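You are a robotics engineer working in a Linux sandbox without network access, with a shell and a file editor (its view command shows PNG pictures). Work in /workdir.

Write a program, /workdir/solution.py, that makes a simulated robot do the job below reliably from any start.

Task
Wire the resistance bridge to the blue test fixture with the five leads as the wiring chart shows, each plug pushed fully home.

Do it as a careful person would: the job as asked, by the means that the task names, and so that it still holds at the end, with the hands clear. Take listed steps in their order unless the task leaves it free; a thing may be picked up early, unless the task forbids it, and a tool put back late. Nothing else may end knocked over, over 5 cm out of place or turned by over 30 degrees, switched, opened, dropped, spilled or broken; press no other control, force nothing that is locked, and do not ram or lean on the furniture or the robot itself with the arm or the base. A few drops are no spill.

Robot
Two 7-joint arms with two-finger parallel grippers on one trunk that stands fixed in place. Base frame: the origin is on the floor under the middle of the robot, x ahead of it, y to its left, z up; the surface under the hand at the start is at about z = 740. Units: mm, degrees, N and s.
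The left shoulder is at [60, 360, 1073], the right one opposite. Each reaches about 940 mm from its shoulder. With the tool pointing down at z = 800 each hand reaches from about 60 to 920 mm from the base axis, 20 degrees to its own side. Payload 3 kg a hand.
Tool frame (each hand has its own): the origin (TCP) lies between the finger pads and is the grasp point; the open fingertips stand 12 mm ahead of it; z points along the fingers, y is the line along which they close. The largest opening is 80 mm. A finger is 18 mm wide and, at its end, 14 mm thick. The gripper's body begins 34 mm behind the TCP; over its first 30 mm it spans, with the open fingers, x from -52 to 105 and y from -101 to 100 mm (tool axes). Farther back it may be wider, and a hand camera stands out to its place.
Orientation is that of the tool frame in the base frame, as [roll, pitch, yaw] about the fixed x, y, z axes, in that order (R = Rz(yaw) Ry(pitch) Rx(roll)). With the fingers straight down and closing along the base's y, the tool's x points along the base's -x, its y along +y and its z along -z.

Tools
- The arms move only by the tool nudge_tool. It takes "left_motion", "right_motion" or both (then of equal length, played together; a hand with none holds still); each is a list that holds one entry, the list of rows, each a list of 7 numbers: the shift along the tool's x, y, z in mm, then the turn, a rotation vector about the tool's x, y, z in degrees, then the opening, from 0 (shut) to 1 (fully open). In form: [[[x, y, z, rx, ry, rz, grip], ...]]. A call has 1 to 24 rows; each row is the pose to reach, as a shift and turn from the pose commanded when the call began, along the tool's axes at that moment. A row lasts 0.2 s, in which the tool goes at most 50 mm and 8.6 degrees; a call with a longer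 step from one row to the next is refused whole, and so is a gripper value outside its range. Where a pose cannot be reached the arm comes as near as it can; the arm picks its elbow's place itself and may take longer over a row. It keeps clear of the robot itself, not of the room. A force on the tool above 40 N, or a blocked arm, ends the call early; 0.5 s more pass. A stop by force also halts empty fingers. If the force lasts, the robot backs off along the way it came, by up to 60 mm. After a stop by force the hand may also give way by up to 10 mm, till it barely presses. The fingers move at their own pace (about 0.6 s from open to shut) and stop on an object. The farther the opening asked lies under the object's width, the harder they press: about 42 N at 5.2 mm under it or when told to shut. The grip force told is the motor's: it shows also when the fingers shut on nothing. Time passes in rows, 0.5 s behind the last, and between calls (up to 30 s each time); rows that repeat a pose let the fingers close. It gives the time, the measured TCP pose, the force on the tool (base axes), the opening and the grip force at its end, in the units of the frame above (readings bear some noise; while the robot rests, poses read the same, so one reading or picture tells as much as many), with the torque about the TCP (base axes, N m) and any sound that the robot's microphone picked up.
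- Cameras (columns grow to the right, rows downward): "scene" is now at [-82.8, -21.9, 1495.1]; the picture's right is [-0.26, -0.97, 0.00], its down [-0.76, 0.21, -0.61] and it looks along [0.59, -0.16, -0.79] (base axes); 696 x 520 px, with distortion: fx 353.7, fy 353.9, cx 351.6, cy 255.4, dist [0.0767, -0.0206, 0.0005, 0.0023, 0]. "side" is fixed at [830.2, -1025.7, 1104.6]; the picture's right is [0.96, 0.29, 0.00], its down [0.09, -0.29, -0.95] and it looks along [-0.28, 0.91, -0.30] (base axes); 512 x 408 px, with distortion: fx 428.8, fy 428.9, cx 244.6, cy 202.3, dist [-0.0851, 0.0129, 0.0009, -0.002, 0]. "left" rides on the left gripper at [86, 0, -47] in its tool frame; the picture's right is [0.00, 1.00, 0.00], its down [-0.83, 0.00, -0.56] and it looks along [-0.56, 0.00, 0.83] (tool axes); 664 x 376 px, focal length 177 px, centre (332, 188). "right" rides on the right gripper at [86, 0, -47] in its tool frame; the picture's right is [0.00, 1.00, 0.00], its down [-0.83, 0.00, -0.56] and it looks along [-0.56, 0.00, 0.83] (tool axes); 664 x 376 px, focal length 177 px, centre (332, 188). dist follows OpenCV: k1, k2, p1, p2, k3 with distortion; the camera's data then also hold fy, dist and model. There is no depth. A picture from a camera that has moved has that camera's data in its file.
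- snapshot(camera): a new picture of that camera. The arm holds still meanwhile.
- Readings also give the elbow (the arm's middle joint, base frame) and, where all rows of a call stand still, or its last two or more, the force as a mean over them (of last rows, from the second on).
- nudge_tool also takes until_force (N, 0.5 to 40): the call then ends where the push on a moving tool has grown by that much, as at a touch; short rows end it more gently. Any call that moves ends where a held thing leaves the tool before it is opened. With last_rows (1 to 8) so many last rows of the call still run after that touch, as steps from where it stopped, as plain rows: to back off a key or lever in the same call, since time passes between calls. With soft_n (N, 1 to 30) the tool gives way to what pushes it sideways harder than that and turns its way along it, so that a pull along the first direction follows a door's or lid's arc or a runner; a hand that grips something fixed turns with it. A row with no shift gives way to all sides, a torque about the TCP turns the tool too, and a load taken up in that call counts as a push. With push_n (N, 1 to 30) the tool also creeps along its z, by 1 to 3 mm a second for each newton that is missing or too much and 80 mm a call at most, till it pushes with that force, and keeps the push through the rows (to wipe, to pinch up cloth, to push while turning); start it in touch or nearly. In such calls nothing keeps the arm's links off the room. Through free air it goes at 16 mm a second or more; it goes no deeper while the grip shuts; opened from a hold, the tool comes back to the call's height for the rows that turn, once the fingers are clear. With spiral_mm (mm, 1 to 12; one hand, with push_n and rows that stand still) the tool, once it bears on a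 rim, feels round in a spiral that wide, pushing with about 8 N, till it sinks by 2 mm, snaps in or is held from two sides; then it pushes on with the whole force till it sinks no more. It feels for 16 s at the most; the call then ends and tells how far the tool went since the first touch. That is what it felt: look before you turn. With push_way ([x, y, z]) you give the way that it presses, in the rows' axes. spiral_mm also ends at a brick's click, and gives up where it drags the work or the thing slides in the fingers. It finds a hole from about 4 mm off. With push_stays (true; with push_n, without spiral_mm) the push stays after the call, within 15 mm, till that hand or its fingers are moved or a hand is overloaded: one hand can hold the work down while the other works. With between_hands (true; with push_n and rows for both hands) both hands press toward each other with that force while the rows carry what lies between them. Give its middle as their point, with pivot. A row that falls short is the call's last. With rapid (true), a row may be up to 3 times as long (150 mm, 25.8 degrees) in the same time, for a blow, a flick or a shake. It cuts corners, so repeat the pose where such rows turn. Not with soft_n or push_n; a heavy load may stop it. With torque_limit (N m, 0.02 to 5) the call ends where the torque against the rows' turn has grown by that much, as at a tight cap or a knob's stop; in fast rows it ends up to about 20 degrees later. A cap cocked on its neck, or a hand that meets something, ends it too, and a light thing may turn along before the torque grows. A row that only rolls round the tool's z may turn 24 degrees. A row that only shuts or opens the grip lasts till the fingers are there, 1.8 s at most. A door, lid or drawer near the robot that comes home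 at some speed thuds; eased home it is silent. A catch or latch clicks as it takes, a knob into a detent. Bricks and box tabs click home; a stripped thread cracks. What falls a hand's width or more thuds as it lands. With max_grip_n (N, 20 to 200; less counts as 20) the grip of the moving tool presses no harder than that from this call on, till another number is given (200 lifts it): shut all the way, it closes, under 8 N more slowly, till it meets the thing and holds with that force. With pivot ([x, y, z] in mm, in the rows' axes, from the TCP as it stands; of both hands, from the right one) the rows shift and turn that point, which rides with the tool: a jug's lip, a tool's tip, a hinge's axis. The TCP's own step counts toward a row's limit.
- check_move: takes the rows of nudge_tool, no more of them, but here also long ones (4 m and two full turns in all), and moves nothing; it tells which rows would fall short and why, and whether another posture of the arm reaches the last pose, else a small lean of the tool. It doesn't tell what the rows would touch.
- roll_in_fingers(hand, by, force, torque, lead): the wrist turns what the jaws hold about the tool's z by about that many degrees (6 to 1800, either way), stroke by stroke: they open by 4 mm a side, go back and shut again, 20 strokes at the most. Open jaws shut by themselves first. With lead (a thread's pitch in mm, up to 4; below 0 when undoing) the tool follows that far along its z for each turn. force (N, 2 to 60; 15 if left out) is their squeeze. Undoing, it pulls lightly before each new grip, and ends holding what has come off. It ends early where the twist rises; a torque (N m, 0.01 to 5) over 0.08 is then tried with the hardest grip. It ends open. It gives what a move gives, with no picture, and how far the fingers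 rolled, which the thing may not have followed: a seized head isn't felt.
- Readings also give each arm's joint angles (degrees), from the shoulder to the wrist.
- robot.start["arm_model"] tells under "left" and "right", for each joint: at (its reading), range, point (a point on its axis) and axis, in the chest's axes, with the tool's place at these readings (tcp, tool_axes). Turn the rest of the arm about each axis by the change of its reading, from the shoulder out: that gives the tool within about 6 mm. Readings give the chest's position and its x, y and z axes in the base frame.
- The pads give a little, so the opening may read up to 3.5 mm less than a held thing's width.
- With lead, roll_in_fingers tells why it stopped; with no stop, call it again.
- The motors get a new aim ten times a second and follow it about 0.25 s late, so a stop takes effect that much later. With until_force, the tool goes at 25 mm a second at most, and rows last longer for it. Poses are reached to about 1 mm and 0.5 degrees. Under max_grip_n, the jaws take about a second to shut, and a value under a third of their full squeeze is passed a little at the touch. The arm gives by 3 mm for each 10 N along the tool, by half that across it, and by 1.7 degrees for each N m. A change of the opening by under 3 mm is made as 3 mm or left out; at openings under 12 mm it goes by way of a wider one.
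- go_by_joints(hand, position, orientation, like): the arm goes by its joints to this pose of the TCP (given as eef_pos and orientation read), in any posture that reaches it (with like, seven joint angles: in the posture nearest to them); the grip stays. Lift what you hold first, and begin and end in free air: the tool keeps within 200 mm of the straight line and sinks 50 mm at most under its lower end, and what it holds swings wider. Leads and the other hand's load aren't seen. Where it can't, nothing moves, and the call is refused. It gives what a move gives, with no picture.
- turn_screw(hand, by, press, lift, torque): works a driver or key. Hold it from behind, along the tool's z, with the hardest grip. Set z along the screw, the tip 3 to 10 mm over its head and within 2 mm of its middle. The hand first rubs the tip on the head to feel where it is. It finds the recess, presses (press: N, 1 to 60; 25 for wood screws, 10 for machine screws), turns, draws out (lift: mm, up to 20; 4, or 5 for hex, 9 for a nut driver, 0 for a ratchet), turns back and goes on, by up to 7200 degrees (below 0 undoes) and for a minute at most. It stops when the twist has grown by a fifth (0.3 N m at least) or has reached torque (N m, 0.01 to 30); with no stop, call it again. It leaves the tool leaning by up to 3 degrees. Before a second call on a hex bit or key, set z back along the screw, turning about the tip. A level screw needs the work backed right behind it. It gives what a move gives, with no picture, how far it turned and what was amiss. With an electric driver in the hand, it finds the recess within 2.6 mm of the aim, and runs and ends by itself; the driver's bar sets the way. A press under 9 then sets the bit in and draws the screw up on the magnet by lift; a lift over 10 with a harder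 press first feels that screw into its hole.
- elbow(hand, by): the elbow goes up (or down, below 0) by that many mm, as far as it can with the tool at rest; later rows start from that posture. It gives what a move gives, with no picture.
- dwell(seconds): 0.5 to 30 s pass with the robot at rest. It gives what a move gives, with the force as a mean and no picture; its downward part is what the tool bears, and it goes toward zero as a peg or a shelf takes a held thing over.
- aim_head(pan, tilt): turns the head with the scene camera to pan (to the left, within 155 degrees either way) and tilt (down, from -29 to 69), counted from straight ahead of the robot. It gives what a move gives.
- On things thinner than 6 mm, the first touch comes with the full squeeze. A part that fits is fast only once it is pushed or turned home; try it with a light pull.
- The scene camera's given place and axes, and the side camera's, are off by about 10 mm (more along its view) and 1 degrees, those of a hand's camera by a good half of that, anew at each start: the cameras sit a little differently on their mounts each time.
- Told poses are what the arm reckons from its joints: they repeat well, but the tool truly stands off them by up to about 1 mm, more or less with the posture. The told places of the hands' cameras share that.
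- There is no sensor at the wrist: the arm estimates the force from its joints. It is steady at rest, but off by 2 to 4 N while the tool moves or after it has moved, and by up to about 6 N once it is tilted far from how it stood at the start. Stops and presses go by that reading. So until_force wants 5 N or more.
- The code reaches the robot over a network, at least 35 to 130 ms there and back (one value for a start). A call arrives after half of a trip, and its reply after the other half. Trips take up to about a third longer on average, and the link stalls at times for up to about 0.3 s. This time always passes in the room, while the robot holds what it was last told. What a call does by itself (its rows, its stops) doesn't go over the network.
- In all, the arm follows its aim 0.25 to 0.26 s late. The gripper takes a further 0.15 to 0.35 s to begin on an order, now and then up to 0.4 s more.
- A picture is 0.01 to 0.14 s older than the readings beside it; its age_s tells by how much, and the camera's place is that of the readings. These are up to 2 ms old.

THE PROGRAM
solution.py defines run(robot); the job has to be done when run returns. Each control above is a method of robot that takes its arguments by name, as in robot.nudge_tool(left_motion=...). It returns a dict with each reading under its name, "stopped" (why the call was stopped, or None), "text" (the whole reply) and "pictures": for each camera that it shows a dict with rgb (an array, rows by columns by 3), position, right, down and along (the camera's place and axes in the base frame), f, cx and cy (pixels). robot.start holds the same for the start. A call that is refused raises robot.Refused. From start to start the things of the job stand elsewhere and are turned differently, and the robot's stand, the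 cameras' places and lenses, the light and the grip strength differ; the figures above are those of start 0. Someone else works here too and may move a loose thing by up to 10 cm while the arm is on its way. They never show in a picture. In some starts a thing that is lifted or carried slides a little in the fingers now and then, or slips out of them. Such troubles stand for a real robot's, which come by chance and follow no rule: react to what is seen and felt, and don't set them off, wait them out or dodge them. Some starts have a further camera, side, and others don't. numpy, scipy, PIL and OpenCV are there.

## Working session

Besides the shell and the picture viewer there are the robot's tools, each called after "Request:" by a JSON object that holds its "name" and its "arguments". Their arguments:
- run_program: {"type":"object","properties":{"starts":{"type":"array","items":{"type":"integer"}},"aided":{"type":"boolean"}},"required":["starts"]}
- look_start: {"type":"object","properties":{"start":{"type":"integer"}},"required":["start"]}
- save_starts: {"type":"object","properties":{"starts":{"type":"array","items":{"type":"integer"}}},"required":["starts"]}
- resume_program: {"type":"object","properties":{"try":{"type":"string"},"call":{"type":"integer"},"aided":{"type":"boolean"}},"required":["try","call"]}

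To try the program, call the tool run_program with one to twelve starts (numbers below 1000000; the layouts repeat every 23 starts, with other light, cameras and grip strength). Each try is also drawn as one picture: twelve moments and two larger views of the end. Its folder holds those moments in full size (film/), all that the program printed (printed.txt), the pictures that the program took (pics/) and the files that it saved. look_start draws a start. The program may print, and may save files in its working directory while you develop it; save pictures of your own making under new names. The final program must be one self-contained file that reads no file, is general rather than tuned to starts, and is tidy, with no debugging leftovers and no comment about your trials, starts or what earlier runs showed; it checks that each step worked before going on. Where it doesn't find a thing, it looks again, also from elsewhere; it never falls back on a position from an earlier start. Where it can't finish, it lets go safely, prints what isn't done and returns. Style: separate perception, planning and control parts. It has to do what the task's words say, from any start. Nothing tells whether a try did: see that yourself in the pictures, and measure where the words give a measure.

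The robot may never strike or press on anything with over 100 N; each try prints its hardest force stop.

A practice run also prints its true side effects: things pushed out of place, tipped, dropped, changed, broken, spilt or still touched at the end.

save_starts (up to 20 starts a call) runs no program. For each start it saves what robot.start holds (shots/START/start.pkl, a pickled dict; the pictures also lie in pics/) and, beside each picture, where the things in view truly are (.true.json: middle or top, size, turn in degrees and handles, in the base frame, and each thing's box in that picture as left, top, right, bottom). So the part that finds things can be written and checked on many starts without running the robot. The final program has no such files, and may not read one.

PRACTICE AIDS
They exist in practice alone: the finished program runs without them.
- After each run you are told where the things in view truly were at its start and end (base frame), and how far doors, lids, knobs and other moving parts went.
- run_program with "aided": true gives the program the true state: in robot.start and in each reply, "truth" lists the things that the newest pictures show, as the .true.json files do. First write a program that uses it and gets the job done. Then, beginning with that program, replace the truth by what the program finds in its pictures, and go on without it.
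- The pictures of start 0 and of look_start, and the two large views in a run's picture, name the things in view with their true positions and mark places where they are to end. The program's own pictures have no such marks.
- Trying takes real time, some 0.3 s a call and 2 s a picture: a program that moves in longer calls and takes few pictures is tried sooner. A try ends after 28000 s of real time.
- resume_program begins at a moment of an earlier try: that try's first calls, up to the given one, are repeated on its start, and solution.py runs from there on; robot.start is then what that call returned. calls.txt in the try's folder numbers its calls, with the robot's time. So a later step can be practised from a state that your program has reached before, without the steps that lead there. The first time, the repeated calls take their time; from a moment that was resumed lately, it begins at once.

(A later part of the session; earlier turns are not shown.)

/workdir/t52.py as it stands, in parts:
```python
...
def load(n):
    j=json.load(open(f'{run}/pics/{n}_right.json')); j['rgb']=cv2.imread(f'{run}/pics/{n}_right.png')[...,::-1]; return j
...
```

Request:
{"name": "run_program", "arguments": {"starts": [243,244,245,246,293,248,249,250,251,252,253,254]}}

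```text
start 243: the program ran to its end; ended at 1393 s after 836 calls; force stops 0; side effects: none; picture: runs/040_start243/film.png
truly, at the start (base frame, mm): blue test lead middle [485.0, -138.0, 742.0]; blue banana plug middle [309.0, 49.0, 746.0], turned 43.0 degrees; blue banana plug middle [661.0, -324.0, 746.0], turned 43.0 degrees; red test lead middle [518.0, -111.0, 742.0]; red banana plug middle [340.0, 74.0, 746.0], turned 44.0 degrees; red banana plug middle [696.0, -295.0, 746.0], turned 44.0 degrees; black test lead middle [554.0, -93.0, 742.0]; black banana plug middle [377.0, 93.0, 746.0], turned 44.0 degrees; black banana plug middle [732.0, -278.0, 746.0], turned 44.0 degrees; yellow test lead middle [578.0, -59.0, 742.0]; yellow banana plug middle [396.0, 123.0, 746.0], turned 45.0 degrees; yellow banana plug middle [759.0, -240.0, 746.0], turned 45.0 degrees; green test lead middle [671.0, -21.0, 742.0]; green banana plug middle [472.0, 141.0, 746.0], turned 51.0 degrees; green banana plug middle [869.0, -184.0, 746.0], turned 51.0 degrees; resistance bridge middle [608.0, 153.0, 792.0], turned -45.0 degrees
truly, at the end (base frame, mm): blue test lead middle [575.0, -86.0, 756.0]; blue banana plug middle [584.0, 62.0, 780.0], turned -42.0 degrees; blue banana plug middle [756.0, -69.0, 780.0], turned 132.0 degrees; red test lead middle [531.0, -33.0, 761.0]; red banana plug middle [491.0, 147.0, 780.0], turned -43.0 degrees; red banana plug middle [727.0, -39.0, 780.0], turned 132.0 degrees; black test lead middle [600.0, -110.0, 757.0]; black banana plug middle [616.0, 34.0, 780.0], turned -42.0 degrees; black banana plug middle [784.0, -100.0, 780.0], turned 132.0 degrees; yellow test lead middle [550.0, -53.0, 757.0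]; yellow banana plug middle [522.0, 118.0, 780.0], turned -42.0 degrees; yellow banana plug middle [699.0, -7.0, 780.0], turned 133.0 degrees; green test lead middle [607.0, -90.0, 762.0]; green banana plug middle [553.0, 90.0, 780.0], turned 139.0 degrees; green banana plug middle [812.0, -131.0, 780.0], turned -51.0 degrees; resistance bridge middle [612.0, 155.0, 792.0], turned -42.0 degrees
Setback with the green lead to socket 3 of the bridge: the lead is caught, or has slipped
Setback with the green lead to socket 3 of the bridge: the lead is caught, or has slipped
Setback with the yellow lead to socket 1 of the fixture: the plug didn't go home

start 244: the program ran to its end; ended at 1237 s after 759 calls; force stops 0; side effects: none; picture: runs/040_start244/film.png
truly, at the start (base frame, mm): blue test lead middle [633.0, -318.0, 743.0]; blue banana plug middle [415.0, -194.0, 746.0], turned 75.0 degrees; blue banana plug middle [826.0, -487.0, 746.0], turned 47.0 degrees; red test lead middle [559.0, -273.0, 742.0]; red banana plug middle [395.0, -76.0, 746.0], turned 42.0 degrees; red banana plug middle [724.0, -470.0, 746.0], turned 40.0 degrees; black test lead middle [658.0, -274.0, 742.0]; black banana plug middle [472.0, -97.0, 746.0], turned 46.0 degrees; black banana plug middle [843.0, -451.0, 746.0], turned 46.0 degrees; yellow test lead middle [616.0, -187.0, 742.0]; yellow banana plug middle [441.0, 1.0, 746.0], turned 43.0 degrees; yellow banana plug middle [791.0, -375.0, 746.0], turned 43.0 degrees; green test lead middle [660.0, -148.0, 742.0]; green banana plug middle [470.0, 24.0, 746.0], turned 48.0 degrees; green banana plug middle [850.0, -321.0, 746.0], turned 48.0 degrees; resistance bridge middle [679.0, 11.0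, 792.0], turned -45.0 degrees
truly, at the end (base frame, mm): blue test lead middle [649.0, -250.0, 759.0]; blue banana plug middle [647.0, -80.0, 780.0], turned -45.0 degrees; blue banana plug middle [802.0, -235.0, 780.0], turned 130.0 degrees; red test lead middle [583.0, -178.0, 763.0]; red banana plug middle [558.0, 9.0, 780.0], turned -45.0 degrees; red banana plug middle [775.0, -203.0, 780.0], turned 130.0 degrees; black test lead middle [658.0, -272.0, 754.0]; black banana plug middle [677.0, -110.0, 780.0], turned -45.0 degrees; black banana plug middle [829.0, -267.0, 780.0], turned 130.0 degrees; yellow test lead middle [578.0, -187.0, 756.0]; yellow banana plug middle [587.0, -21.0, 780.0], turned -45.0 degrees; yellow banana plug middle [748.0, -171.0, 780.0], turned 130.0 degrees; green test lead middle [660.0, -247.0, 760.0]; green banana plug middle [617.0, -51.0, 780.0], turned -45.0 degrees; green banana plug middle [857.0, -299.0, 780.0], turned 129.0 degrees; resistance bridge middle [679.0, 11.0, 792.0], turned -45.0 degrees
Setback with the blue lead to socket 3 of the fixture: no single plug is between the fingers
Setback with the green lead to socket 5 of the fixture: a finger stands on another lead

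start 245: the program ran to its end; ended at 3934 s after 2468 calls; force stops 0; side effects: none; picture: runs/040_start245/film.png
truly, at the start (base frame, mm): blue test lead middle [520.0, -241.0, 742.0]; blue banana plug middle [345.0, -54.0, 746.0], turned 43.0 degrees; blue banana plug middle [695.0, -429.0, 746.0], turned 43.0 degrees; red test lead middle [600.0, -265.0, 742.0]; red banana plug middle [418.0, -84.0, 746.0], turned 45.0 degrees; red banana plug middle [781.0, -446.0, 746.0], turned 45.0 degrees; black test lead middle [682.0, -223.0, 743.0]; black banana plug middle [472.0, -82.0, 747.0], turned 47.0 degrees; black banana plug middle [897.0, -357.0, 747.0], turned 50.0 degrees; yellow test lead middle [583.0, -171.0, 742.0]; yellow banana plug middle [402.0, 11.0, 746.0], turned 45.0 degrees; yellow banana plug middle [758.0, -358.0, 746.0], turned 40.0 degrees; green test lead middle [622.0, -133.0, 743.0]; green banana plug middle [448.0, 54.0, 746.0], turned 45.0 degrees; green banana plug middle [768.0, -342.0, 746.0], turned 32.0 degrees; resistance bridge middle [643.0, 47.0, 792.0], turned -45.0 degrees
truly, at the end (base frame, mm): blue test lead middle [559.0, -156.0, 754.0]; blue banana plug middle [329.0, -50.0, 747.0], turned 67.0 degrees; blue banana plug middle [786.0, -177.0, 780.0], turned 133.0 degrees; red test lead middle [569.0, -123.0, 755.0]; red banana plug middle [384.0, 15.0, 747.0], turned 81.0 degrees; red banana plug middle [757.0, -146.0, 780.0], turned 133.0 degrees; black test lead middle [648.0, -236.0, 754.0]; black banana plug middle [647.0, -73.0, 780.0], turned -43.0 degrees; black banana plug middle [815.0, -208.0, 780.0], turned 133.0 degrees; yellow test lead middle [520.0, -173.0, 753.0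]; yellow banana plug middle [387.0, -32.0, 748.0], turned 20.0 degrees; yellow banana plug middle [729.0, -116.0, 780.0], turned 133.0 degrees; green test lead middle [632.0, -235.0, 750.0]; green banana plug middle [456.0, -69.0, 747.0], turned 34.0 degrees; green banana plug middle [843.0, -239.0, 780.0], turned 133.0 degrees; resistance bridge middle [646.0, 48.0, 792.0], turned -43.0 degrees
he bridge: a finger stands on another lead
Setback with the green lead to socket 3 of the bridge: a finger stands on another lead
Setback with the green lead to socket 3 of the bridge: a finger stands on another lead
Setback with the blue lead to socket 3 of the fixture: a finger stands on another lead
Setback with the blue lead to socket 4 of the bridge: a finger stands on another lead
Setback with the green lead to socket 3 of the bridge: a finger stands on another lead
Setback with the yellow lead to socket 2 of the bridge: a finger stands on another lead
Setback with the yellow lead to socket 2 of the bridge: a finger stands on another lead
Setback with the yellow lead to socket 2 of the bridge: a finger stands on another lead
Setback with the blue lead to socket 4 of the bridge: a finger stands on another lead
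Setback with the green lead to socket 3 of the bridge: a finger stands on another lead
Setback with the yellow lead to socket 2 of the bridge: a finger stands on another lead
Setback with the red lead to socket 1 of the bridge: a finger stands on another lead
Setback with the red lead to socket 1 of the bridge: a finger stands on another lead
Setback with the red lead to socket 1 of the bridge: a finger stands on another lead
Setback with the blue lead to socket 4 of the bridge: a finger stands on another lead
Setback with the green lead to socket 3 of the bridge: a finger stands on another lead
Setback with the yellow lead to socket 2 of the bridge: a finger stands on another lead
Setback with the red lead to socket 1 of the bridge: a finger stands on another lead
Setback with the blue lead to socket 4 of the bridge: a finger stands on another lead
Setback with the blue lead to socket 4 of the bridge: a finger stands on another lead
Setback with the blue lead to socket 4 of the bridge: a finger stands on another lead
Setback with the green lead to socket 3 of the bridge: a finger stands on another lead
Setback with the green lead to socket 3 of the bridge: a finger stands on another lead
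Setback with the green lead to socket 3 of the bridge: a finger stands on another lead
Setback with the yellow lead to socket 2 of the bridge: a finger stands on another lead
Setback with the yellow lead to socket 2 of the bridge: a finger stands on another lead
Not done: the blue lead to socket 4 of the bridge
Not done: the green lead to socket 3 of the bridge
Not done: the yellow lead to socket 2 of the bridge
Not done: the red lead to socket 1 of the bridge

start 246: the program ran to its end; ended at 1099 s after 671 calls; force stops 0; side effects: none; picture: runs/040_start246/film.png
truly, at the start (base frame, mm): blue test lead middle [511.0, -222.0, 742.0]; blue banana plug middle [328.0, -43.0, 746.0], turned 46.0 degrees; blue banana plug middle [695.0, -402.0, 746.0], turned 46.0 degrees; red test lead middle [559.0, -219.0, 742.0]; red banana plug middle [378.0, -37.0, 746.0], turned 45.0 degrees; red banana plug middle [741.0, -400.0, 746.0], turned 45.0 degrees; black test lead middle [592.0, -197.0, 742.0]; black banana plug middle [406.0, -20.0, 746.0], turned 46.0 degrees; black banana plug middle [777.0, -374.0, 746.0], turned 46.0 degrees; yellow test lead middle [621.0, -169.0, 742.0]; yellow banana plug middle [440.0, 13.0, 746.0], turned 45.0 degrees; yellow banana plug middle [801.0, -352.0, 746.0], turned 45.0 degrees; green test lead middle [666.0, -142.0, 742.0]; green banana plug middle [496.0, 50.0, 746.0], turned 42.0 degrees; green banana plug middle [837.0, -333.0, 746.0], turned 42.0 degrees; resistance bridge middle [643.0, 47.0, 792.0], turned -45.0 degrees
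truly, at the end (base frame, mm): blue test lead middle [585.0, -213.0, 760.0]; blue banana plug middle [612.0, -44.0, 780.0], turned -45.0 degrees; blue banana plug middle [750.0, -208.0, 780.0], turned 131.0 degrees; red test lead middle [548.0, -154.0, 760.0]; red banana plug middle [522.0, 44.0, 780.0], turned -45.0 degrees; red banana plug middle [722.0, -176.0, 780.0], turned 131.0 degrees; black test lead middle [604.0, -230.0, 759.0]; black banana plug middle [641.0, -74.0, 780.0], turned -45.0 degrees; black banana plug middle [776.0, -241.0, 780.0], turned 131.0 degrees; yellow test lead middle [547.0, -164.0, 759.0]; yellow banana plug middle [552.0, 15.0, 780.0], turned 135.0 degrees; yellow banana plug middle [695.0, -144.0, 780.0], turned 131.0 degrees; green test lead middle [612.0, -208.0, 757.0]; green banana plug middle [581.0, -16.0, 780.0], turned -45.0 degrees; green banana plug middle [805.0, -272.0, 780.0], turned 132.0 degrees; test fixture middle [816.0, -151.0, 785.0], turned -49.0 degrees
Setback with the green lead to socket 3 of the bridge: the lead is caught, or has slipped
Setback with the green lead to socket 5 of the fixture: the hand stands on another lead

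start 293: the program ran to its end; ended at 1550 s after 915 calls; force stops 0; side effects: none; picture: runs/040_start293/film.png
truly, at the start (base frame, mm): blue test lead middle [590.0, -299.0, 744.0]; blue banana plug middle [402.0, -142.0, 746.0], turned 29.0 degrees; blue banana plug middle [799.0, -436.0, 746.0], turned 43.0 degrees; red test lead middle [556.0, -251.0, 742.0]; red banana plug middle [379.0, -65.0, 746.0], turned 41.0 degrees; red banana plug middle [726.0, -442.0, 746.0], turned 43.0 degrees; black test lead middle [563.0, -191.0, 742.0]; black banana plug middle [381.0, -9.0, 746.0], turned 45.0 degrees; black banana plug middle [745.0, -371.0, 746.0], turned 46.0 degrees; yellow test lead middle [582.0, -147.0, 742.0]; yellow banana plug middle [391.0, 25.0, 746.0], turned 48.0 degrees; yellow banana plug middle [772.0, -318.0, 746.0], turned 48.0 degrees; green test lead middle [662.0, -71.0, 742.0]; green banana plug middle [509.0, 135.0, 747.0], turned 37.0 degrees; green banana plug middle [814.0, -277.0, 746.0], turned 37.0 degrees; resistance bridge middle [643.0, 47.0, 792.0], turned -45.0 degrees
truly, at the end (base frame, mm): blue test lead middle [605.0, -182.0, 757.0]; blue banana plug middle [639.0, -18.0, 780.0], turned -48.0 degrees; blue banana plug middle [774.0, -192.0, 780.0], turned 134.0 degrees; red test lead middle [565.0, -119.0, 762.0]; red banana plug middle [556.0, 76.0, 780.0], turned -48.0 degrees; red banana plug middle [745.0, -162.0, 780.0], turned 134.0 degrees; black test lead middle [636.0, -216.0, 757.0]; black banana plug middle [667.0, -50.0, 780.0], turned -48.0 degrees; black banana plug middle [803.0, -222.0, 780.0], turned 134.0 degrees; yellow test lead middle [553.0, -124.0,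 756.0]; yellow banana plug middle [584.0, 45.0, 780.0], turned -48.0 degrees; yellow banana plug middle [715.0, -132.0, 780.0], turned 134.0 degrees; green test lead middle [654.0, -187.0, 756.0]; green banana plug middle [612.0, 14.0, 780.0], turned -48.0 degrees; green banana plug middle [832.0, -252.0, 780.0], turned 134.0 degrees; test fixture middle [837.0, -131.0, 785.0], turned -46.0 degrees

start 248: the program ran to its end; ended at 1291 s after 750 calls; force stops 0; side effects: none; picture: runs/040_start248/film.png
truly, at the start (base frame, mm): blue test lead middle [579.0, -256.0, 742.0]; blue banana plug middle [400.0, -73.0, 746.0], turned 44.0 degrees; blue banana plug middle [759.0, -440.0, 746.0], turned 44.0 degrees; red test lead middle [576.0, -186.0, 742.0]; red banana plug middle [390.0, -9.0, 746.0], turned 46.0 degrees; red banana plug middle [761.0, -364.0, 746.0], turned 46.0 degrees; black test lead middle [624.0, -174.0, 742.0]; black banana plug middle [439.0, 4.0, 746.0], turned 46.0 degrees; black banana plug middle [808.0, -352.0, 746.0], turned 46.0 degrees; yellow test lead middle [636.0, -133.0, 742.0]; yellow banana plug middle [452.0, 44.0, 746.0], turned 46.0 degrees; yellow banana plug middle [821.0, -311.0, 746.0], turned 46.0 degrees; green test lead middle [663.0, -74.0, 742.0]; green banana plug middle [481.0, 107.0, 746.0], turned 45.0 degrees; green banana plug middle [845.0, -254.0, 746.0], turned 45.0 degrees; resistance bridge middle [679.0, 82.0, 792.0], turned -45.0 degrees
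truly, at the end (base frame, mm): blue test lead middle [610.0, -151.0, 762.0]; blue banana plug middle [647.0, -9.0, 780.0], turned -45.0 degrees; blue banana plug middle [785.0, -167.0, 780.0], turned 130.0 degrees; red test lead middle [580.0, -114.0, 760.0]; red banana plug middle [558.0, 79.0, 780.0], turned -45.0 degrees; red banana plug middle [758.0, -135.0, 780.0], turned 130.0 degrees; black test lead middle [641.0, -193.0, 753.0]; black banana plug middle [676.0, -39.0, 780.0], turned -45.0 degrees; black banana plug middle [812.0, -199.0, 780.0], turned 131.0 degrees; yellow test lead middle [598.0, -135.0, 758.0]; yellow banana plug middle [587.0, 50.0, 780.0], turned -45.0 degrees; yellow banana plug middle [731.0, -103.0, 780.0], turned 131.0 degrees; green test lead middle [644.0, -167.0, 760.0]; green banana plug middle [617.0, 20.0, 780.0], turned -45.0 degrees; green banana plug middle [840.0, -231.0, 780.0], turned 131.0 degrees; test fixture middle [852.0, -110.0, 785.0], turned -50.0 degrees
Setback with the green lead to socket 5 of the fixture: the hand stands on another lead
Setback with the green lead to socket 5 of the fixture: the fingers shut on nothing
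Setback with the blue lead to socket 3 of the fixture: no single plug is between the fingers

start 249: the program ran to its end; ended at 1191 s after 681 calls; force stops 0; side effects: none; picture: runs/040_start249/film.png
truly, at the start (base frame, mm): blue test lead middle [515.0, -252.0, 742.0]; blue banana plug middle [341.0, -64.0, 746.0], turned 43.0 degrees; blue banana plug middle [690.0, -439.0, 746.0], turned 43.0 degrees; red test lead middle [588.0, -230.0, 742.0]; red banana plug middle [406.0, -50.0, 746.0], turned 45.0 degrees; red banana plug middle [771.0, -410.0, 746.0], turned 45.0 degrees; black test lead middle [549.0, -160.0, 742.0]; black banana plug middle [371.0, 25.0, 746.0], turned 44.0 degrees; black banana plug middle [726.0, -345.0, 746.0], turned 44.0 degrees; yellow test lead middle [580.0, -126.0, 742.0]; yellow banana plug middle [397.0, 54.0, 746.0], turned 45.0 degrees; yellow banana plug middle [763.0, -306.0, 746.0], turned 45.0 degrees; green test lead middle [651.0, -136.0, 742.0]; green banana plug middle [460.0, 36.0, 746.0], turned 48.0 degrees; green banana plug middle [841.0, -308.0, 746.0], turned 48.0 degrees; resistance bridge middle [608.0, 82.0, 792.0], turned -45.0 degrees
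truly, at the end (base frame, mm): blue test lead middle [559.0, -172.0, 759.0]; blue banana plug middle [576.0, -10.0, 780.0], turned -45.0 degrees; blue banana plug middle [728.0, -155.0, 780.0], turned 135.0 degrees; red test lead middle [516.0, -111.0, 761.0]; red banana plug middle [487.0, 80.0, 780.0], turned -45.0 degrees; red banana plug middle [699.0, -125.0, 780.0], turned 134.0 degrees; black test lead middle [580.0, -182.0, 759.0]; black banana plug middle [606.0, -39.0, 780.0], turned -45.0 degrees; black banana plug middle [758.0, -185.0, 780.0], turned 135.0 degrees; yellow test lead middle [497.0, -104.0, 756.0]; yellow banana plug middle [517.0, 50.0, 780.0], turned -48.0 degrees; yellow banana plug middle [669.0, -96.0, 780.0], turned 135.0 degrees; green test lead middle [590.0, -169.0, 754.0]; green banana plug middle [547.0, 21.0, 780.0], turned -45.0 degrees; green banana plug middle [787.0, -215.0, 780.0], turned 135.0 degrees; resistance bridge middle [608.0, 82.0, 792.0], turned -45.0 degrees
Setback with the black lead to socket 4 of the fixture: a finger stands on another lead

start 250: the program ran to its end; ended at 1205 s after 737 calls; force stops 0; side effects: none; picture: runs/040_start250/film.png
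truly, at the start (base frame, mm): blue test lead middle [479.0, -191.0, 742.0]; blue banana plug middle [297.0, -11.0, 746.0], turned 45.0 degrees; blue banana plug middle [662.0, -371.0, 746.0], turned 45.0 degrees; red test lead middle [528.0, -194.0, 742.0]; red banana plug middle [347.0, -13.0, 746.0], turned 45.0 degrees; red banana plug middle [709.0, -376.0, 746.0], turned 45.0 degrees; black test lead middle [532.0, -151.0, 742.0]; black banana plug middle [348.0, 27.0, 746.0], turned 46.0 degrees; black banana plug middle [715.0, -330.0, 746.0], turned 46.0 degrees; yellow test lead middle [669.0, -137.0, 743.0]; yellow banana plug middle [452.0, 0.0, 747.0], turned 61.0 degrees; yellow banana plug middle [882.0, -280.0, 746.0], turned 56.0 degrees; green test lead middle [570.0, -87.0, 742.0]; green banana plug middle [383.0, 88.0, 746.0], turned 47.0 degrees; green banana plug middle [757.0, -262.0, 746.0], turned 47.0 degrees; resistance bridge middle [608.0, 82.0, 792.0], turned -45.0 degrees
truly, at the end (base frame, mm): blue test lead middle [572.0, -164.0, 758.0]; blue banana plug middle [576.0, -9.0, 780.0], turned -45.0 degrees; blue banana plug middle [736.0, -167.0, 780.0], turned 141.0 degrees; red test lead middle [532.0, -117.0, 762.0]; red banana plug middle [487.0, 80.0, 780.0], turned -45.0 degrees; red banana plug middle [704.0, -140.0, 780.0], turned 140.0 degrees; black test lead middle [607.0, -193.0, 755.0]; black banana plug middle [606.0, -39.0, 780.0], turned -45.0 degrees; black banana plug middle [769.0, -193.0, 780.0], turned 141.0 degrees; yellow test lead middle [556.0, -136.0, 762.0]; yellow banana plug middle [517.0, 50.0, 780.0], turned 136.0 degrees; yellow banana plug middle [672.0, -113.0, 780.0], turned 141.0 degrees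; green test lead middle [598.0, -170.0, 764.0]; green banana plug middle [546.0, 20.0, 780.0], turned -45.0 degrees; green banana plug middle [801.0, -219.0, 780.0], turned 139.0 degrees; resistance bridge middle [608.0, 82.0, 792.0], turned -45.0 degrees
Setback with the blue lead to socket 3 of the fixture: a finger stands on another lead
Setback with the yellow lead to socket 2 of the bridge: no single plug is between the fingers

start 251: the program ran to its end; ended at 1053 s after 628 calls; force stops 0; side effects: none; picture: runs/040_start251/film.png
truly, at the start (base frame, mm): blue test lead middle [598.0, -184.0, 742.0]; blue banana plug middle [410.0, -9.0, 746.0], turned 47.0 degrees; blue banana plug middle [786.0, -358.0, 746.0], turned 47.0 degrees; red test lead middle [637.0, -170.0, 742.0]; red banana plug middle [451.0, 7.0, 746.0], turned 46.0 degrees; red banana plug middle [823.0, -346.0, 746.0], turned 46.0 degrees; black test lead middle [657.0, -115.0, 742.0]; black banana plug middle [471.0, 62.0, 746.0], turned 46.0 degrees; black banana plug middle [842.0, -293.0, 746.0], turned 46.0 degrees; yellow test lead middle [648.0, -59.0, 742.0]; yellow banana plug middle [467.0, 123.0, 746.0], turned 45.0 degrees; yellow banana plug middle [830.0, -240.0, 746.0], turned 45.0 degrees; green test lead middle [675.0, -32.0, 742.0]; green banana plug middle [494.0, 149.0, 746.0], turned 45.0 degrees; green banana plug middle [857.0, -213.0, 746.0], turned 45.0 degrees; resistance bridge middle [679.0, 153.0, 792.0], turned -45.0 degrees
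truly, at the end (base frame, mm): blue test lead middle [621.0, -89.0, 761.0]; blue banana plug middle [646.0, 61.0, 780.0], turned -45.0 degrees; blue banana plug middle [795.0, -102.0, 780.0], turned 143.0 degrees; red test lead middle [588.0, -50.0, 763.0]; red banana plug middle [558.0, 151.0, 780.0], turned -45.0 degrees; red banana plug middle [762.0, -76.0, 780.0], turned 143.0 degrees; black test lead middle [660.0, -133.0, 757.0]; black banana plug middle [676.0, 32.0, 780.0], turned -45.0 degrees; black banana plug middle [829.0, -127.0, 780.0], turned 143.0 degrees; yellow test lead middle [578.0, -61.0, 757.0]; yellow banana plug middle [587.0, 121.0, 780.0], turned -52.0 degrees; yellow banana plug middle [729.0, -51.0, 780.0], turned 143.0 degrees; green test lead middle [671.0, -101.0, 755.0]; green banana plug middle [617.0, 91.0, 780.0], turned -45.0 degrees; green banana plug middle [862.0, -152.0, 780.0], turned 143.0 degrees; test fixture middle [848.0, -32.0, 785.0], turned -37.0 degrees

start 252: the program ran to its end; ended at 1317 s after 804 calls; force stops 0; side effects: none; picture: runs/040_start252/film.png
truly, at the start (base frame, mm): blue test lead middle [578.0, -153.0, 742.0]; blue banana plug middle [394.0, 25.0, 746.0], turned 46.0 degrees; blue banana plug middle [763.0, -332.0, 746.0], turned 46.0 degrees; red test lead middle [599.0, -130.0, 742.0]; red banana plug middle [413.0, 47.0, 746.0], turned 46.0 degrees; red banana plug middle [785.0, -306.0, 746.0], turned 46.0 degrees; black test lead middle [660.0, -139.0, 742.0]; black banana plug middle [476.0, 40.0, 746.0], turned 46.0 degrees; black banana plug middle [843.0, -319.0, 746.0], turned 46.0 degrees; yellow test lead middle [667.0, -86.0, 742.0];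 yellow banana plug middle [489.0, 99.0, 746.0], turned 44.0 degrees; yellow banana plug middle [845.0, -271.0, 746.0], turned 44.0 degrees; green test lead middle [761.0, -93.0, 742.0]; green banana plug middle [585.0, 93.0, 746.0], turned 43.0 degrees; green banana plug middle [937.0, -280.0, 746.0], turned 43.0 degrees; resistance bridge middle [714.0, 117.0, 792.0], turned -45.0 degrees
truly, at the end (base frame, mm): blue test lead middle [639.0, -127.0, 760.0]; blue banana plug middle [682.0, 27.0, 780.0], turned -46.0 degrees; blue banana plug middle [801.0, -139.0, 780.0], turned 135.0 degrees; red test lead middle [607.0, -85.0, 762.0]; red banana plug middle [594.0, 117.0, 780.0], turned -45.0 degrees; red banana plug middle [771.0, -109.0, 780.0], turned 135.0 degrees; black test lead middle [676.0, -173.0, 757.0]; black banana plug middle [711.0, -4.0, 780.0], turned -45.0 degrees; black banana plug middle [831.0, -169.0, 780.0], turned 135.0 degrees; yellow test lead middle [599.0, -94.0, 757.0]; yellow banana plug middle [623.0, 87.0, 780.0], turned 136.0 degrees; yellow banana plug middle [741.0, -80.0, 780.0], turned 135.0 degrees; green test lead middle [678.0, -142.0, 754.0]; green banana plug middle [653.0, 57.0, 780.0], turned -45.0 degrees; green banana plug middle [861.0, -198.0, 780.0], turned 135.0 degrees; test fixture middle [862.0, -77.0, 785.0], turned -45.0 degrees
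Setback with the black lead to socket 4 of the fixture: the fingers shut on nothing

start 253: the program ran to its end; ended at 1836 s after 1090 calls; force stops 0; side effects: none; picture: runs/040_start253/film.png
truly, at the start (base frame, mm): blue test lead middle [515.0, -334.0, 742.0]; blue banana plug middle [340.0, -147.0, 746.0], turned 43.0 degrees; blue banana plug middle [690.0, -522.0, 746.0], turned 43.0 degrees; red test lead middle [503.0, -242.0, 742.0]; red banana plug middle [311.0, -71.0, 746.0], turned 48.0 degrees; red banana plug middle [694.0, -412.0, 746.0], turned 48.0 degrees; black test lead middle [607.0, -281.0, 744.0]; black banana plug middle [436.0, -99.0, 746.0], turned 32.0 degrees; black banana plug middle [799.0, -446.0, 746.0], turned 41.0 degrees; yellow test lead middle [542.0, -223.0, 743.0]; yellow banana plug middle [347.0, -57.0, 746.0], turned 50.0 degrees; yellow banana plug middle [746.0, -373.0, 747.0], turned 67.0 degrees; green test lead middle [642.0, -186.0, 742.0]; green banana plug middle [471.0, 5.0, 746.0], turned 42.0 degrees; green banana plug middle [813.0, -377.0, 746.0], turned 42.0 degrees; resistance bridge middle [608.0, 11.0, 792.0], turned -45.0 degrees
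truly, at the end (base frame, mm): blue test lead middle [556.0, -238.0, 758.0]; blue banana plug middle [579.0, -79.0, 780.0], turned -45.0 degrees; blue banana plug middle [728.0, -226.0, 780.0], turned 129.0 degrees; red test lead middle [514.0, -177.0, 759.0]; red banana plug middle [489.0, 9.0, 780.0], turned -44.0 degrees; red banana plug middle [702.0, -193.0, 780.0], turned 128.0 degrees; black test lead middle [581.0, -263.0, 756.0]; black banana plug middle [609.0, -108.0, 780.0], turned -45.0 degrees; black banana plug middle [754.0, -258.0, 780.0], turned 129.0 degrees; yellow test lead middle [507.0, -176.0, 758.0]; yellow banana plug middle [519.0, -21.0, 780.0], turned -45.0 degrees; yellow banana plug middle [675.0, -160.0, 780.0], turned 129.0 degrees; green test lead middle [586.0, -242.0, 756.0]; green banana plug middle [549.0, -50.0, 780.0], turned -44.0 degrees; green banana plug middle [780.0, -292.0, 780.0], turned 128.0 degrees; resistance bridge middle [610.0, 13.0, 792.0], turned -44.0 degrees
Setback with the yellow lead to socket 1 of the fixture: the socket is out of reach
Setback with the red lead to socket 2 of the fixture: a finger stands on another lead

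start 254: the program ran to its end; ended at 1500 s after 887 calls; force stops 0; side effects: none; picture: runs/040_start254/film.png
truly, at the start (base frame, mm): blue test lead middle [568.0, -229.0, 742.0]; blue banana plug middle [402.0, -34.0, 746.0], turned 41.0 degrees; blue banana plug middle [735.0, -424.0, 746.0], turned 41.0 degrees; red test lead middle [606.0, -206.0, 742.0]; red banana plug middle [435.0, -15.0, 746.0], turned 42.0 degrees; red banana plug middle [777.0, -397.0, 746.0], turned 42.0 degrees; black test lead middle [632.0, -170.0, 742.0]; black banana plug middle [451.0, 12.0, 746.0], turned 45.0 degrees; black banana plug middle [812.0, -352.0, 746.0], turned 45.0 degrees; yellow test lead middle [624.0, -107.0, 742.0]; yellow banana plug middle [437.0, 69.0, 746.0], turned 47.0 degrees; yellow banana plug middle [811.0, -283.0, 746.0], turned 47.0 degrees; green test lead middle [702.0, -132.0, 742.0]; green banana plug middle [510.0, 38.0, 746.0], turned 49.0 degrees; green banana plug middle [894.0, -302.0, 746.0], turned 49.0 degrees; resistance bridge middle [679.0, 82.0, 792.0], turned -45.0 degrees
truly, at the end (base frame, mm): blue test lead middle [640.0, -173.0, 760.0]; blue banana plug middle [648.0, -9.0, 780.0], turned -45.0 degrees; blue banana plug middle [793.0, -158.0, 780.0], turned 133.0 degrees; red test lead middle [579.0, -109.0, 761.0]; red banana plug middle [558.0, 79.0, 780.0], turned -45.0 degrees; red banana plug middle [765.0, -127.0, 780.0], turned 132.0 degrees; black test lead middle [656.0, -204.0, 757.0]; black banana plug middle [678.0, -39.0, 780.0], turned -45.0 degrees; black banana plug middle [821.0, -190.0, 780.0], turned 132.0 degrees; yellow test lead middle [575.0, -118.0, 756.0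]; yellow banana plug middle [588.0, 49.0, 780.0], turned -45.0 degrees; yellow banana plug middle [736.0, -97.0, 780.0], turned 132.0 degrees; green test lead middle [656.0, -177.0, 757.0]; green banana plug middle [618.0, 20.0, 780.0], turned -45.0 degrees; green banana plug middle [849.0, -221.0, 780.0], turned 133.0 degrees; resistance bridge middle [679.0, 82.0, 792.0], turned -45.0 degrees
Setback with the green lead to socket 3 of the bridge: the plug didn't go home
Setback with the blue lead to socket 3 of the fixture: a finger stands on another lead
Setback with the red lead to socket 1 of the bridge: the lead is caught, or has slipped
```

```bash
cd /workdir && cat t52.py && sort runs/040_start245/printed.txt | uniq -c | sort -rn | head -20; head -12 runs/040_start245/printed.txt; ls runs/040_start245; ls runs/040_start245/pics | wc -l
```

```text
from tl import *
import json
run='runs/'+sys.argv[1]
def load(n):
    j=json.load(open(f'{run}/pics/{n}_right.json')); j['rgb']=cv2.imread(f'{run}/pics/{n}_right.png')[...,::-1]; return j
names=sorted(f.split('/')[-1][:-10] for f in glob.glob(run+'/pics/*_right.png'))
names.sort(key=int)
V=[View(load(n),Mount(),24.) for n in names[1:]]; names=names[1:]
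for k,v in enumerate(V):
    P=find_panels(v,740.)
    if len(P)==2 and k>0: P=sorted(P,key=lambda p:blueness(v,p)); break
m=Mount()
for _ in range(3): m,P,_m=calibrate(V[k:k+6],P,m)
for v in V: v.set_mount(m)
b=Bench(P[0],P,mat_colour(V[k+2],P[0]))
L=[b.frame.local(v.position) for v in V]

starts=[i for i in range(len(V)-3) if abs(L[i][0]-L[i+3][0])>440 and all(abs(L[i+j][2]-185)<25 and abs(L[i+j][0]-L[i+min(j+1,3)][0])<230 for j in range(4))]
print([(n,names[i]) for n,i in enumerate(starts)])
pickle.dump((m.turn,m.shift,[(p.middle,p.heading) for p in P],b.white,k,names,starts),open('t52.pkl','wb'))
ims=[]
for i in [starts[int(a)] for a in sys.argv[2:]]:
    top=TopView(V[i:i+4],b,(-200,-290),(440,70),1.25)
    rgb=np.zeros(top.places.shape,np.float32); near=np.full(top.seen.shape,np.inf)
    for v in V[i:i+4]:
        d=np.where(behind_hand(v,top.places),np.inf,np.linalg.norm(top.places-v.position,axis=-1))
        rgb=np.where((d<near)[...,None],np.nan_to_num(v.sample(v.rgb,top.places)),rgb); near=np.minimum(near,d)
    im=rgb[::-1,:,::-1].astype(np.uint8).copy(); cv2.putText(im,names[i],(5,280),0,.6,(255,255,255),1); ims.append(im)
while len(ims)%3: ims.append(0*ims[0])
if ims: cv2.imwrite('v/a.png',np.vstack([np.hstack(ims[i:i+3]) for i in range(0,len(ims),3)]))
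     10 Setback with the blue lead to socket 4 of the bridge: a finger stands on another lead
      9 Setback with the green lead to socket 3 of the bridge: a finger stands on another lead
      7 Setback with the yellow lead to socket 2 of the bridge: a finger stands on another lead
      4 Setback with the red lead to socket 1 of the bridge: a finger stands on another lead
      3 Setback with the black lead to socket 5 of the bridge: a finger stands on another lead
      1 Setback with the yellow lead to socket 1 of the fixture: the plug didn't go home
      1 Setback with the red lead to socket 2 of the fixture: the plug didn't go home
      1 Setback with the blue lead to socket 3 of the fixture: a finger stands on another lead
      1 Not done: the yellow lead to socket 2 of the bridge
      1 Not done: the red lead to socket 1 of the bridge
      1 Not done: the green lead to socket 3 of the bridge
      1 Not done: the blue lead to socket 4 of the bridge
Setback with the black lead to socket 5 of the bridge: a finger stands on another lead
Setback with the black lead to socket 5 of the bridge: a finger stands on another lead
Setback with the black lead to socket 5 of the bridge: a finger stands on another lead
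Setback with the yellow lead to socket 1 of the fixture: the plug didn't go home
Setback with the blue lead to socket 4 of the bridge: a finger stands on another lead
Setback with the blue lead to socket 4 of the bridge: a finger stands on another lead
Setback with the blue lead to socket 4 of the bridge: a finger stands on another lead
Setback with the red lead to socket 2 of the fixture: the plug didn't go home
Setback with the blue lead to socket 4 of the bridge: a finger stands on another lead
Setback with the green lead to socket 3 of the bridge: a finger stands on another lead
Setback with the green lead to socket 3 of the bridge: a finger stands on another lead
Setback with the green lead to socket 3 of the bridge: a finger stands on another lead
calls.txt
film
film.png
pics
printed.txt
solution.py
1282
```

```bash
cd /workdir && cat src/b_sockets.py; grep -h "^mount" runs/*/log.txt | sed -E 's/.*\[\(array\(\[([^]]*)\]\).*/\1/' | awk -F, '{printf "%s ", $3}'; echo
```

```text
# =============================================================================
# Perception: pictures, sockets and the camera's mount
# =============================================================================

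class Mount:
    """How the hand camera truly sits against its told place, in its own axes."""

    def __init__(self, turn=(0, 0, 0), shift=(0, 0, 0)):
        self.turn, self.shift = np.array(turn, float), np.array(shift, float)
        self.rotation = turned(self.turn)


class View:
    """A picture with the place of its camera."""

    def __init__(self, picture, mount, opening=80.0):
        self.opening = opening
        self.rgb = np.asarray(picture["rgb"], np.float32)
        self.grey = self.rgb.mean(axis=2)
        self.focal = float(picture["f"])
        self.centre = np.array([picture["cx"], picture["cy"]], float) - 0.5
        self.told_position = np.array(picture["position"], float)
        axes = np.column_stack([picture["right"], picture["down"], picture["along"]])
        self.told_axes = Rotation.from_matrix(axes).as_matrix()
        self.set_mount(mount)

    def set_mount(self, mount):
        self.position = self.told_position + self.told_axes @ mount.shift
        self.axes = self.told_axes @ mount.rotation

    def project(self, points):
        seen = (np.asarray(points) - self.position) @ self.axes
        depth = np.where(seen[..., 2:] > 1.0, seen[..., 2:], 1e-3)
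        return seen[..., :2] / depth * self.focal + self.centre

    def at_height(self, pixels, height):
        """Where the rays of these pixels meet a level plane; NaN if they don't."""
        flat = (np.asarray(pixels, float) - self.centre) / self.focal
        rays = np.concatenate([flat, np.ones_like(flat[..., :1])], axis=-1) @ self.axes.T
        with np.errstate(divide="ignore", invalid="ignore"):
            reach = (height - self.position[2]) / rays[..., 2:]
        return self.position + np.where(reach > 0, reach, np.nan) * rays

    def sample(self, image, points):
        """The image's values at a 2-D array of places; NaN outside the picture."""
        pixels = np.clip(self.project(points), -1e4, 1e4).astype(np.float32)
        return cv2.remap(image, pixels[..., 0], pixels[..., 1], cv2.INTER_LINEAR,
                         borderMode=cv2.BORDER_CONSTANT, borderValue=(np.nan,) * 3)


def dark_spots(view):
    """Pixels at the middles of small, compact dark patches on a light ground."""
    grey = cv2.GaussianBlur(view.grey, (0, 0), 0.6)
    ground = cv2.morphologyEx(grey, cv2.MORPH_CLOSE, np.ones((25, 25), np.uint8))
    spots = []
    for level in (0.55, 0.65, 0.75):
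        _, _, stats, middles = cv2.connectedComponentsWithStats((grey < level * ground).astype(np.uint8))
        for (_, _, width, height, area), middle in zip(stats[1:], middles[1:]):
            if 6 <= area <= 900 and area > 0.45 * width * height and max(width, height) < 3.5 * min(width, height):
                if all(np.hypot(*(middle - other)) > 2 for other in spots):
                    spots.append(middle)
    return np.array(spots).reshape(-1, 2)


def socket_outline(view, panel, index):
    """The pixel at the middle of a socket's dark disc near its expected place, or None."""
    angles = np.linspace(0, 2 * np.pi, 32, endpoint=False)
    spokes = np.column_stack([np.cos(angles), np.sin(angles)])
    radii = np.arange(5.0, 11.6, 0.25)
    plane = np.array([panel.right, UP])
    steps = np.arange(-18.0, 18.1, 0.5)
    grid = np.stack(np.meshgrid(steps, steps), axis=-1)
    patch = view.sample(view.grey, panel.socket(index) + grid @ plane)
    if not np.isfinite(patch).all():
        return None
    inner = np.hypot(*grid[14:-14, 14:-14].transpose(2, 0, 1))
    template = np.clip(inner - SOCKET_RADIUS + 0.5, 0, 1).astype(np.float32)
    match = cv2.matchTemplate(patch, template, cv2.TM_CCOEFF_NORMED, mask=(inner <= 11).astype(np.float32))
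    row, column = np.unravel_index(np.nanargmax(match), match.shape)
    middle = np.array([column - 14, row - 14]) * 0.5
    for _ in range(2):
        rays = view.sample(view.grey, panel.socket(index) + (middle + spokes[:, None] * radii[:, None]) @ plane)
        dark, light = np.median(rays[:, :4]), np.median(rays[:, -6:])
        if not dark < 0.7 * light:
            return None
        edge = radii[0] - 0.125 + 0.25 * np.clip((light - rays) / (light - dark), 0, 1).sum(axis=1)
        clean = (np.abs(rays[:, -6:].mean(axis=1) - light) < 0.3 * (light - dark)) & (rays[:, 0] < (dark + light) / 2)
        if clean.sum() < 24:
            return None
        terms = np.column_stack([spokes, np.ones(len(spokes))])[clean]
        fit = np.linalg.lstsq(terms, edge[clean], rcond=None)[0]
        middle = middle + fit[:2]
    if abs(fit[2] - SOCKET_RADIUS) > 1.3 or np.std(terms @ fit - edge[clean]) > 0.6:
        return None
    return view.project(panel.socket(index) + middle @ plane)


def sight_sockets(view, panel):
    """The sockets of a panel that a picture shows plainly, as (index, pixel)."""
    if (panel.middle - view.position) @ panel.inward < 30:
        return []
    found = [(index, socket_outline(view, panel, index)) for index in range(5)]
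    return [(index, pixel) for index, pixel in found if pixel is not None]


def find_panels(view, table):
    """All rows of five sockets in a picture.  A row's length tells its distance better than its height does."""
    places = view.at_height(dark_spots(view), table + SOCKET_HEIGHT)
    places = places[np.linalg.norm(places - view.position, axis=1) < 800]
    if len(places) < 5:
        return []
    tree, rows = cKDTree(places), []
    for first, last in tree.query_pairs(5.4 * SOCKET_PITCH):
        span = places[last] - places[first]
        if np.linalg.norm(span) < 3.2 * SOCKET_PITCH:
            continue
        misses, members = tree.query(places[first] + np.outer(np.arange(5) / 4, span))
        if misses.max() > 4.0:
            continue
        ray = (places[members].mean(axis=0) - view.position) * 4 * SOCKET_PITCH / np.linalg.norm(span)
        panel = Panel(view.position + ray, heading_of(span) + 90.0)
        if (panel.middle - view.position) @ panel.inward < 0:
            panel.heading = wrap(panel.heading + 180.0)
        rows.append((len(sight_sockets(view, panel)), -misses.sum(), panel))
    panels = []
    for plain, _, panel in sorted(rows, key=lambda row: row[:2], reverse=True):
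        if plain >= 3 and all(np.linalg.norm(panel.middle - other.middle) > 150 for other in panels):
            panels.append(panel)
    return panels


def calibrate(views, panels, mount):
    """Fits the camera's mount and the panels to the sockets that several views show."""
    for view in views:
        view.set_mount(mount)
    sightings = [(view, number, index, pixel) for view in views for number, panel in enumerate(panels)
                 for index, pixel in sight_sockets(view, panel)]

    def unpack(values):
        rows = values[7:].reshape(-1, 3)
        return (Mount(values[:3], values[3:6]),
                [Panel(np.array([x, y, values[6]]), heading) for x, y, heading in rows])

    def errors(values):
        trial, rows = unpack(values)
        for view in views:
            view.set_mount(trial)
        misses = [view.project(rows[number].socket(index)) - pixel for view, number, index, pixel in sightings]
        return np.concatenate(misses + [0.2 * values[:3], 0.04 * values[3:6]])

    guess = np.concatenate([mount.turn, mount.shift, [panels[0].middle[2]]]
                           + [[*panel.middle[:2], panel.heading] for panel in panels])
    fit = least_squares(errors, guess, loss="soft_l1", f_scale=0.5)
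    return (*unpack(fit.x), errors(fit.x)[:-6].reshape(-1, 2))


def median_colour(view, places):
    return np.nanmedian(view.sample(view.rgb, places).reshape(-1, 3), axis=0)


def blueness(view, panel):
    """How blue the case is above a row of sockets."""
    red, _, blue = median_colour(view, panel.point(np.arange(-100.0, 100.0)[None, :, None], 10.0, 78.0))
    return (blue - red) / (blue + red)


def mat_colour(view, frame):
    """The light's tint, from the grey mat in front of the panels."""
    colour = median_colour(view, frame.point(np.arange(-250.0, 250.0, 5.0)[None, :, None],
                                             np.arange(-200.0, -60.0, 5.0)[:, None, None], 0.0))
    return colour / colour.mean()
 40.8])  40.5])  40.8])  779.5  780.5  779.5  780.4  780.4  780.6  779.3  780.3  779.6  780.2  779.9  779.8  781.7  779.6  779.5  780.4  780.   781.1  779.9  780.3  780.3  779.8  780.   779.5  780.2  780.5  780.5  779.2  779.2  780.2  780.4  780.3  780.5  779.4  780.9  779.9  781.   780.4  779.7  781.2  780.7  780.4  779.4  780.7  780.3  780.4  780.1  780.2  779.7  779.6  780.2  780.5  780.2  779.6  779.9  780.1  781.7  780.3  779.7  779.6  780.2  780.5  780.8  780.2  780.2  780.4  779.9  780.4  779.9  780.7  781.  
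```

```bash
cd /workdir && python t52.py 040_start245 0 1 2 3 8 14 20 30 40 | cut -c1-300 && python - <<'E'
import pickle,numpy as np
np.set_printoptions(precision=2,suppress=True)
t,s,P,w,k,names,starts=pickle.load(open('t52.pkl','rb')); print(t,s,P,k)
E
grep -h "^mount" runs/*/log.txt | sed -E 's/ \[\(array/ /' | cut -c1-80 | sort -t, -k3 | (head -4; echo; tail -8)
```

```text
[(0, '030'), (1, '059'), (2, '098'), (3, '125'), (4, '161'), (5, '186'), (6, '229'), (7, '328'), (8, '361'), (9, '407'), (10, '441'), (11, '474'), (12, '498'), (13, '530'), (14, '553'), (15, '644'), (16, '674'), (17, '698'), (18, '729'), (19, '754'), (20, '784'), (21, '808'), (22, '839'), (23, '863'
[-0.01 -0.27 -0.46] [2.17 0.4  3.74] [(array([589.27,  -9.16, 774.72]), np.float64(45.22491622963761)), (array([ 792.91, -171.6 ,  774.72]), np.float64(42.5829179777234))] 1
mount [-0.   0.5 -0.4] [-5.1  1.7  1.6] [array([-0.5,  0.1, 40.5]), array([255.7
mount [-0.   0.4 -0.1] [5.4 3.  1.2] [array([ 1.3, -0.2, 40.8]), array([252.8,  
mount [0.1 0.2 0.4] [ 0.6 -1.8  3.9] [array([ 1.1,  0.7, 40.8]), array([257.6,  
mount [ 0.7  0.3 -0.4] [-1.5  4.8 -7.1] ([590.5,  63.3, 779.2]), 45.0), (array([
```

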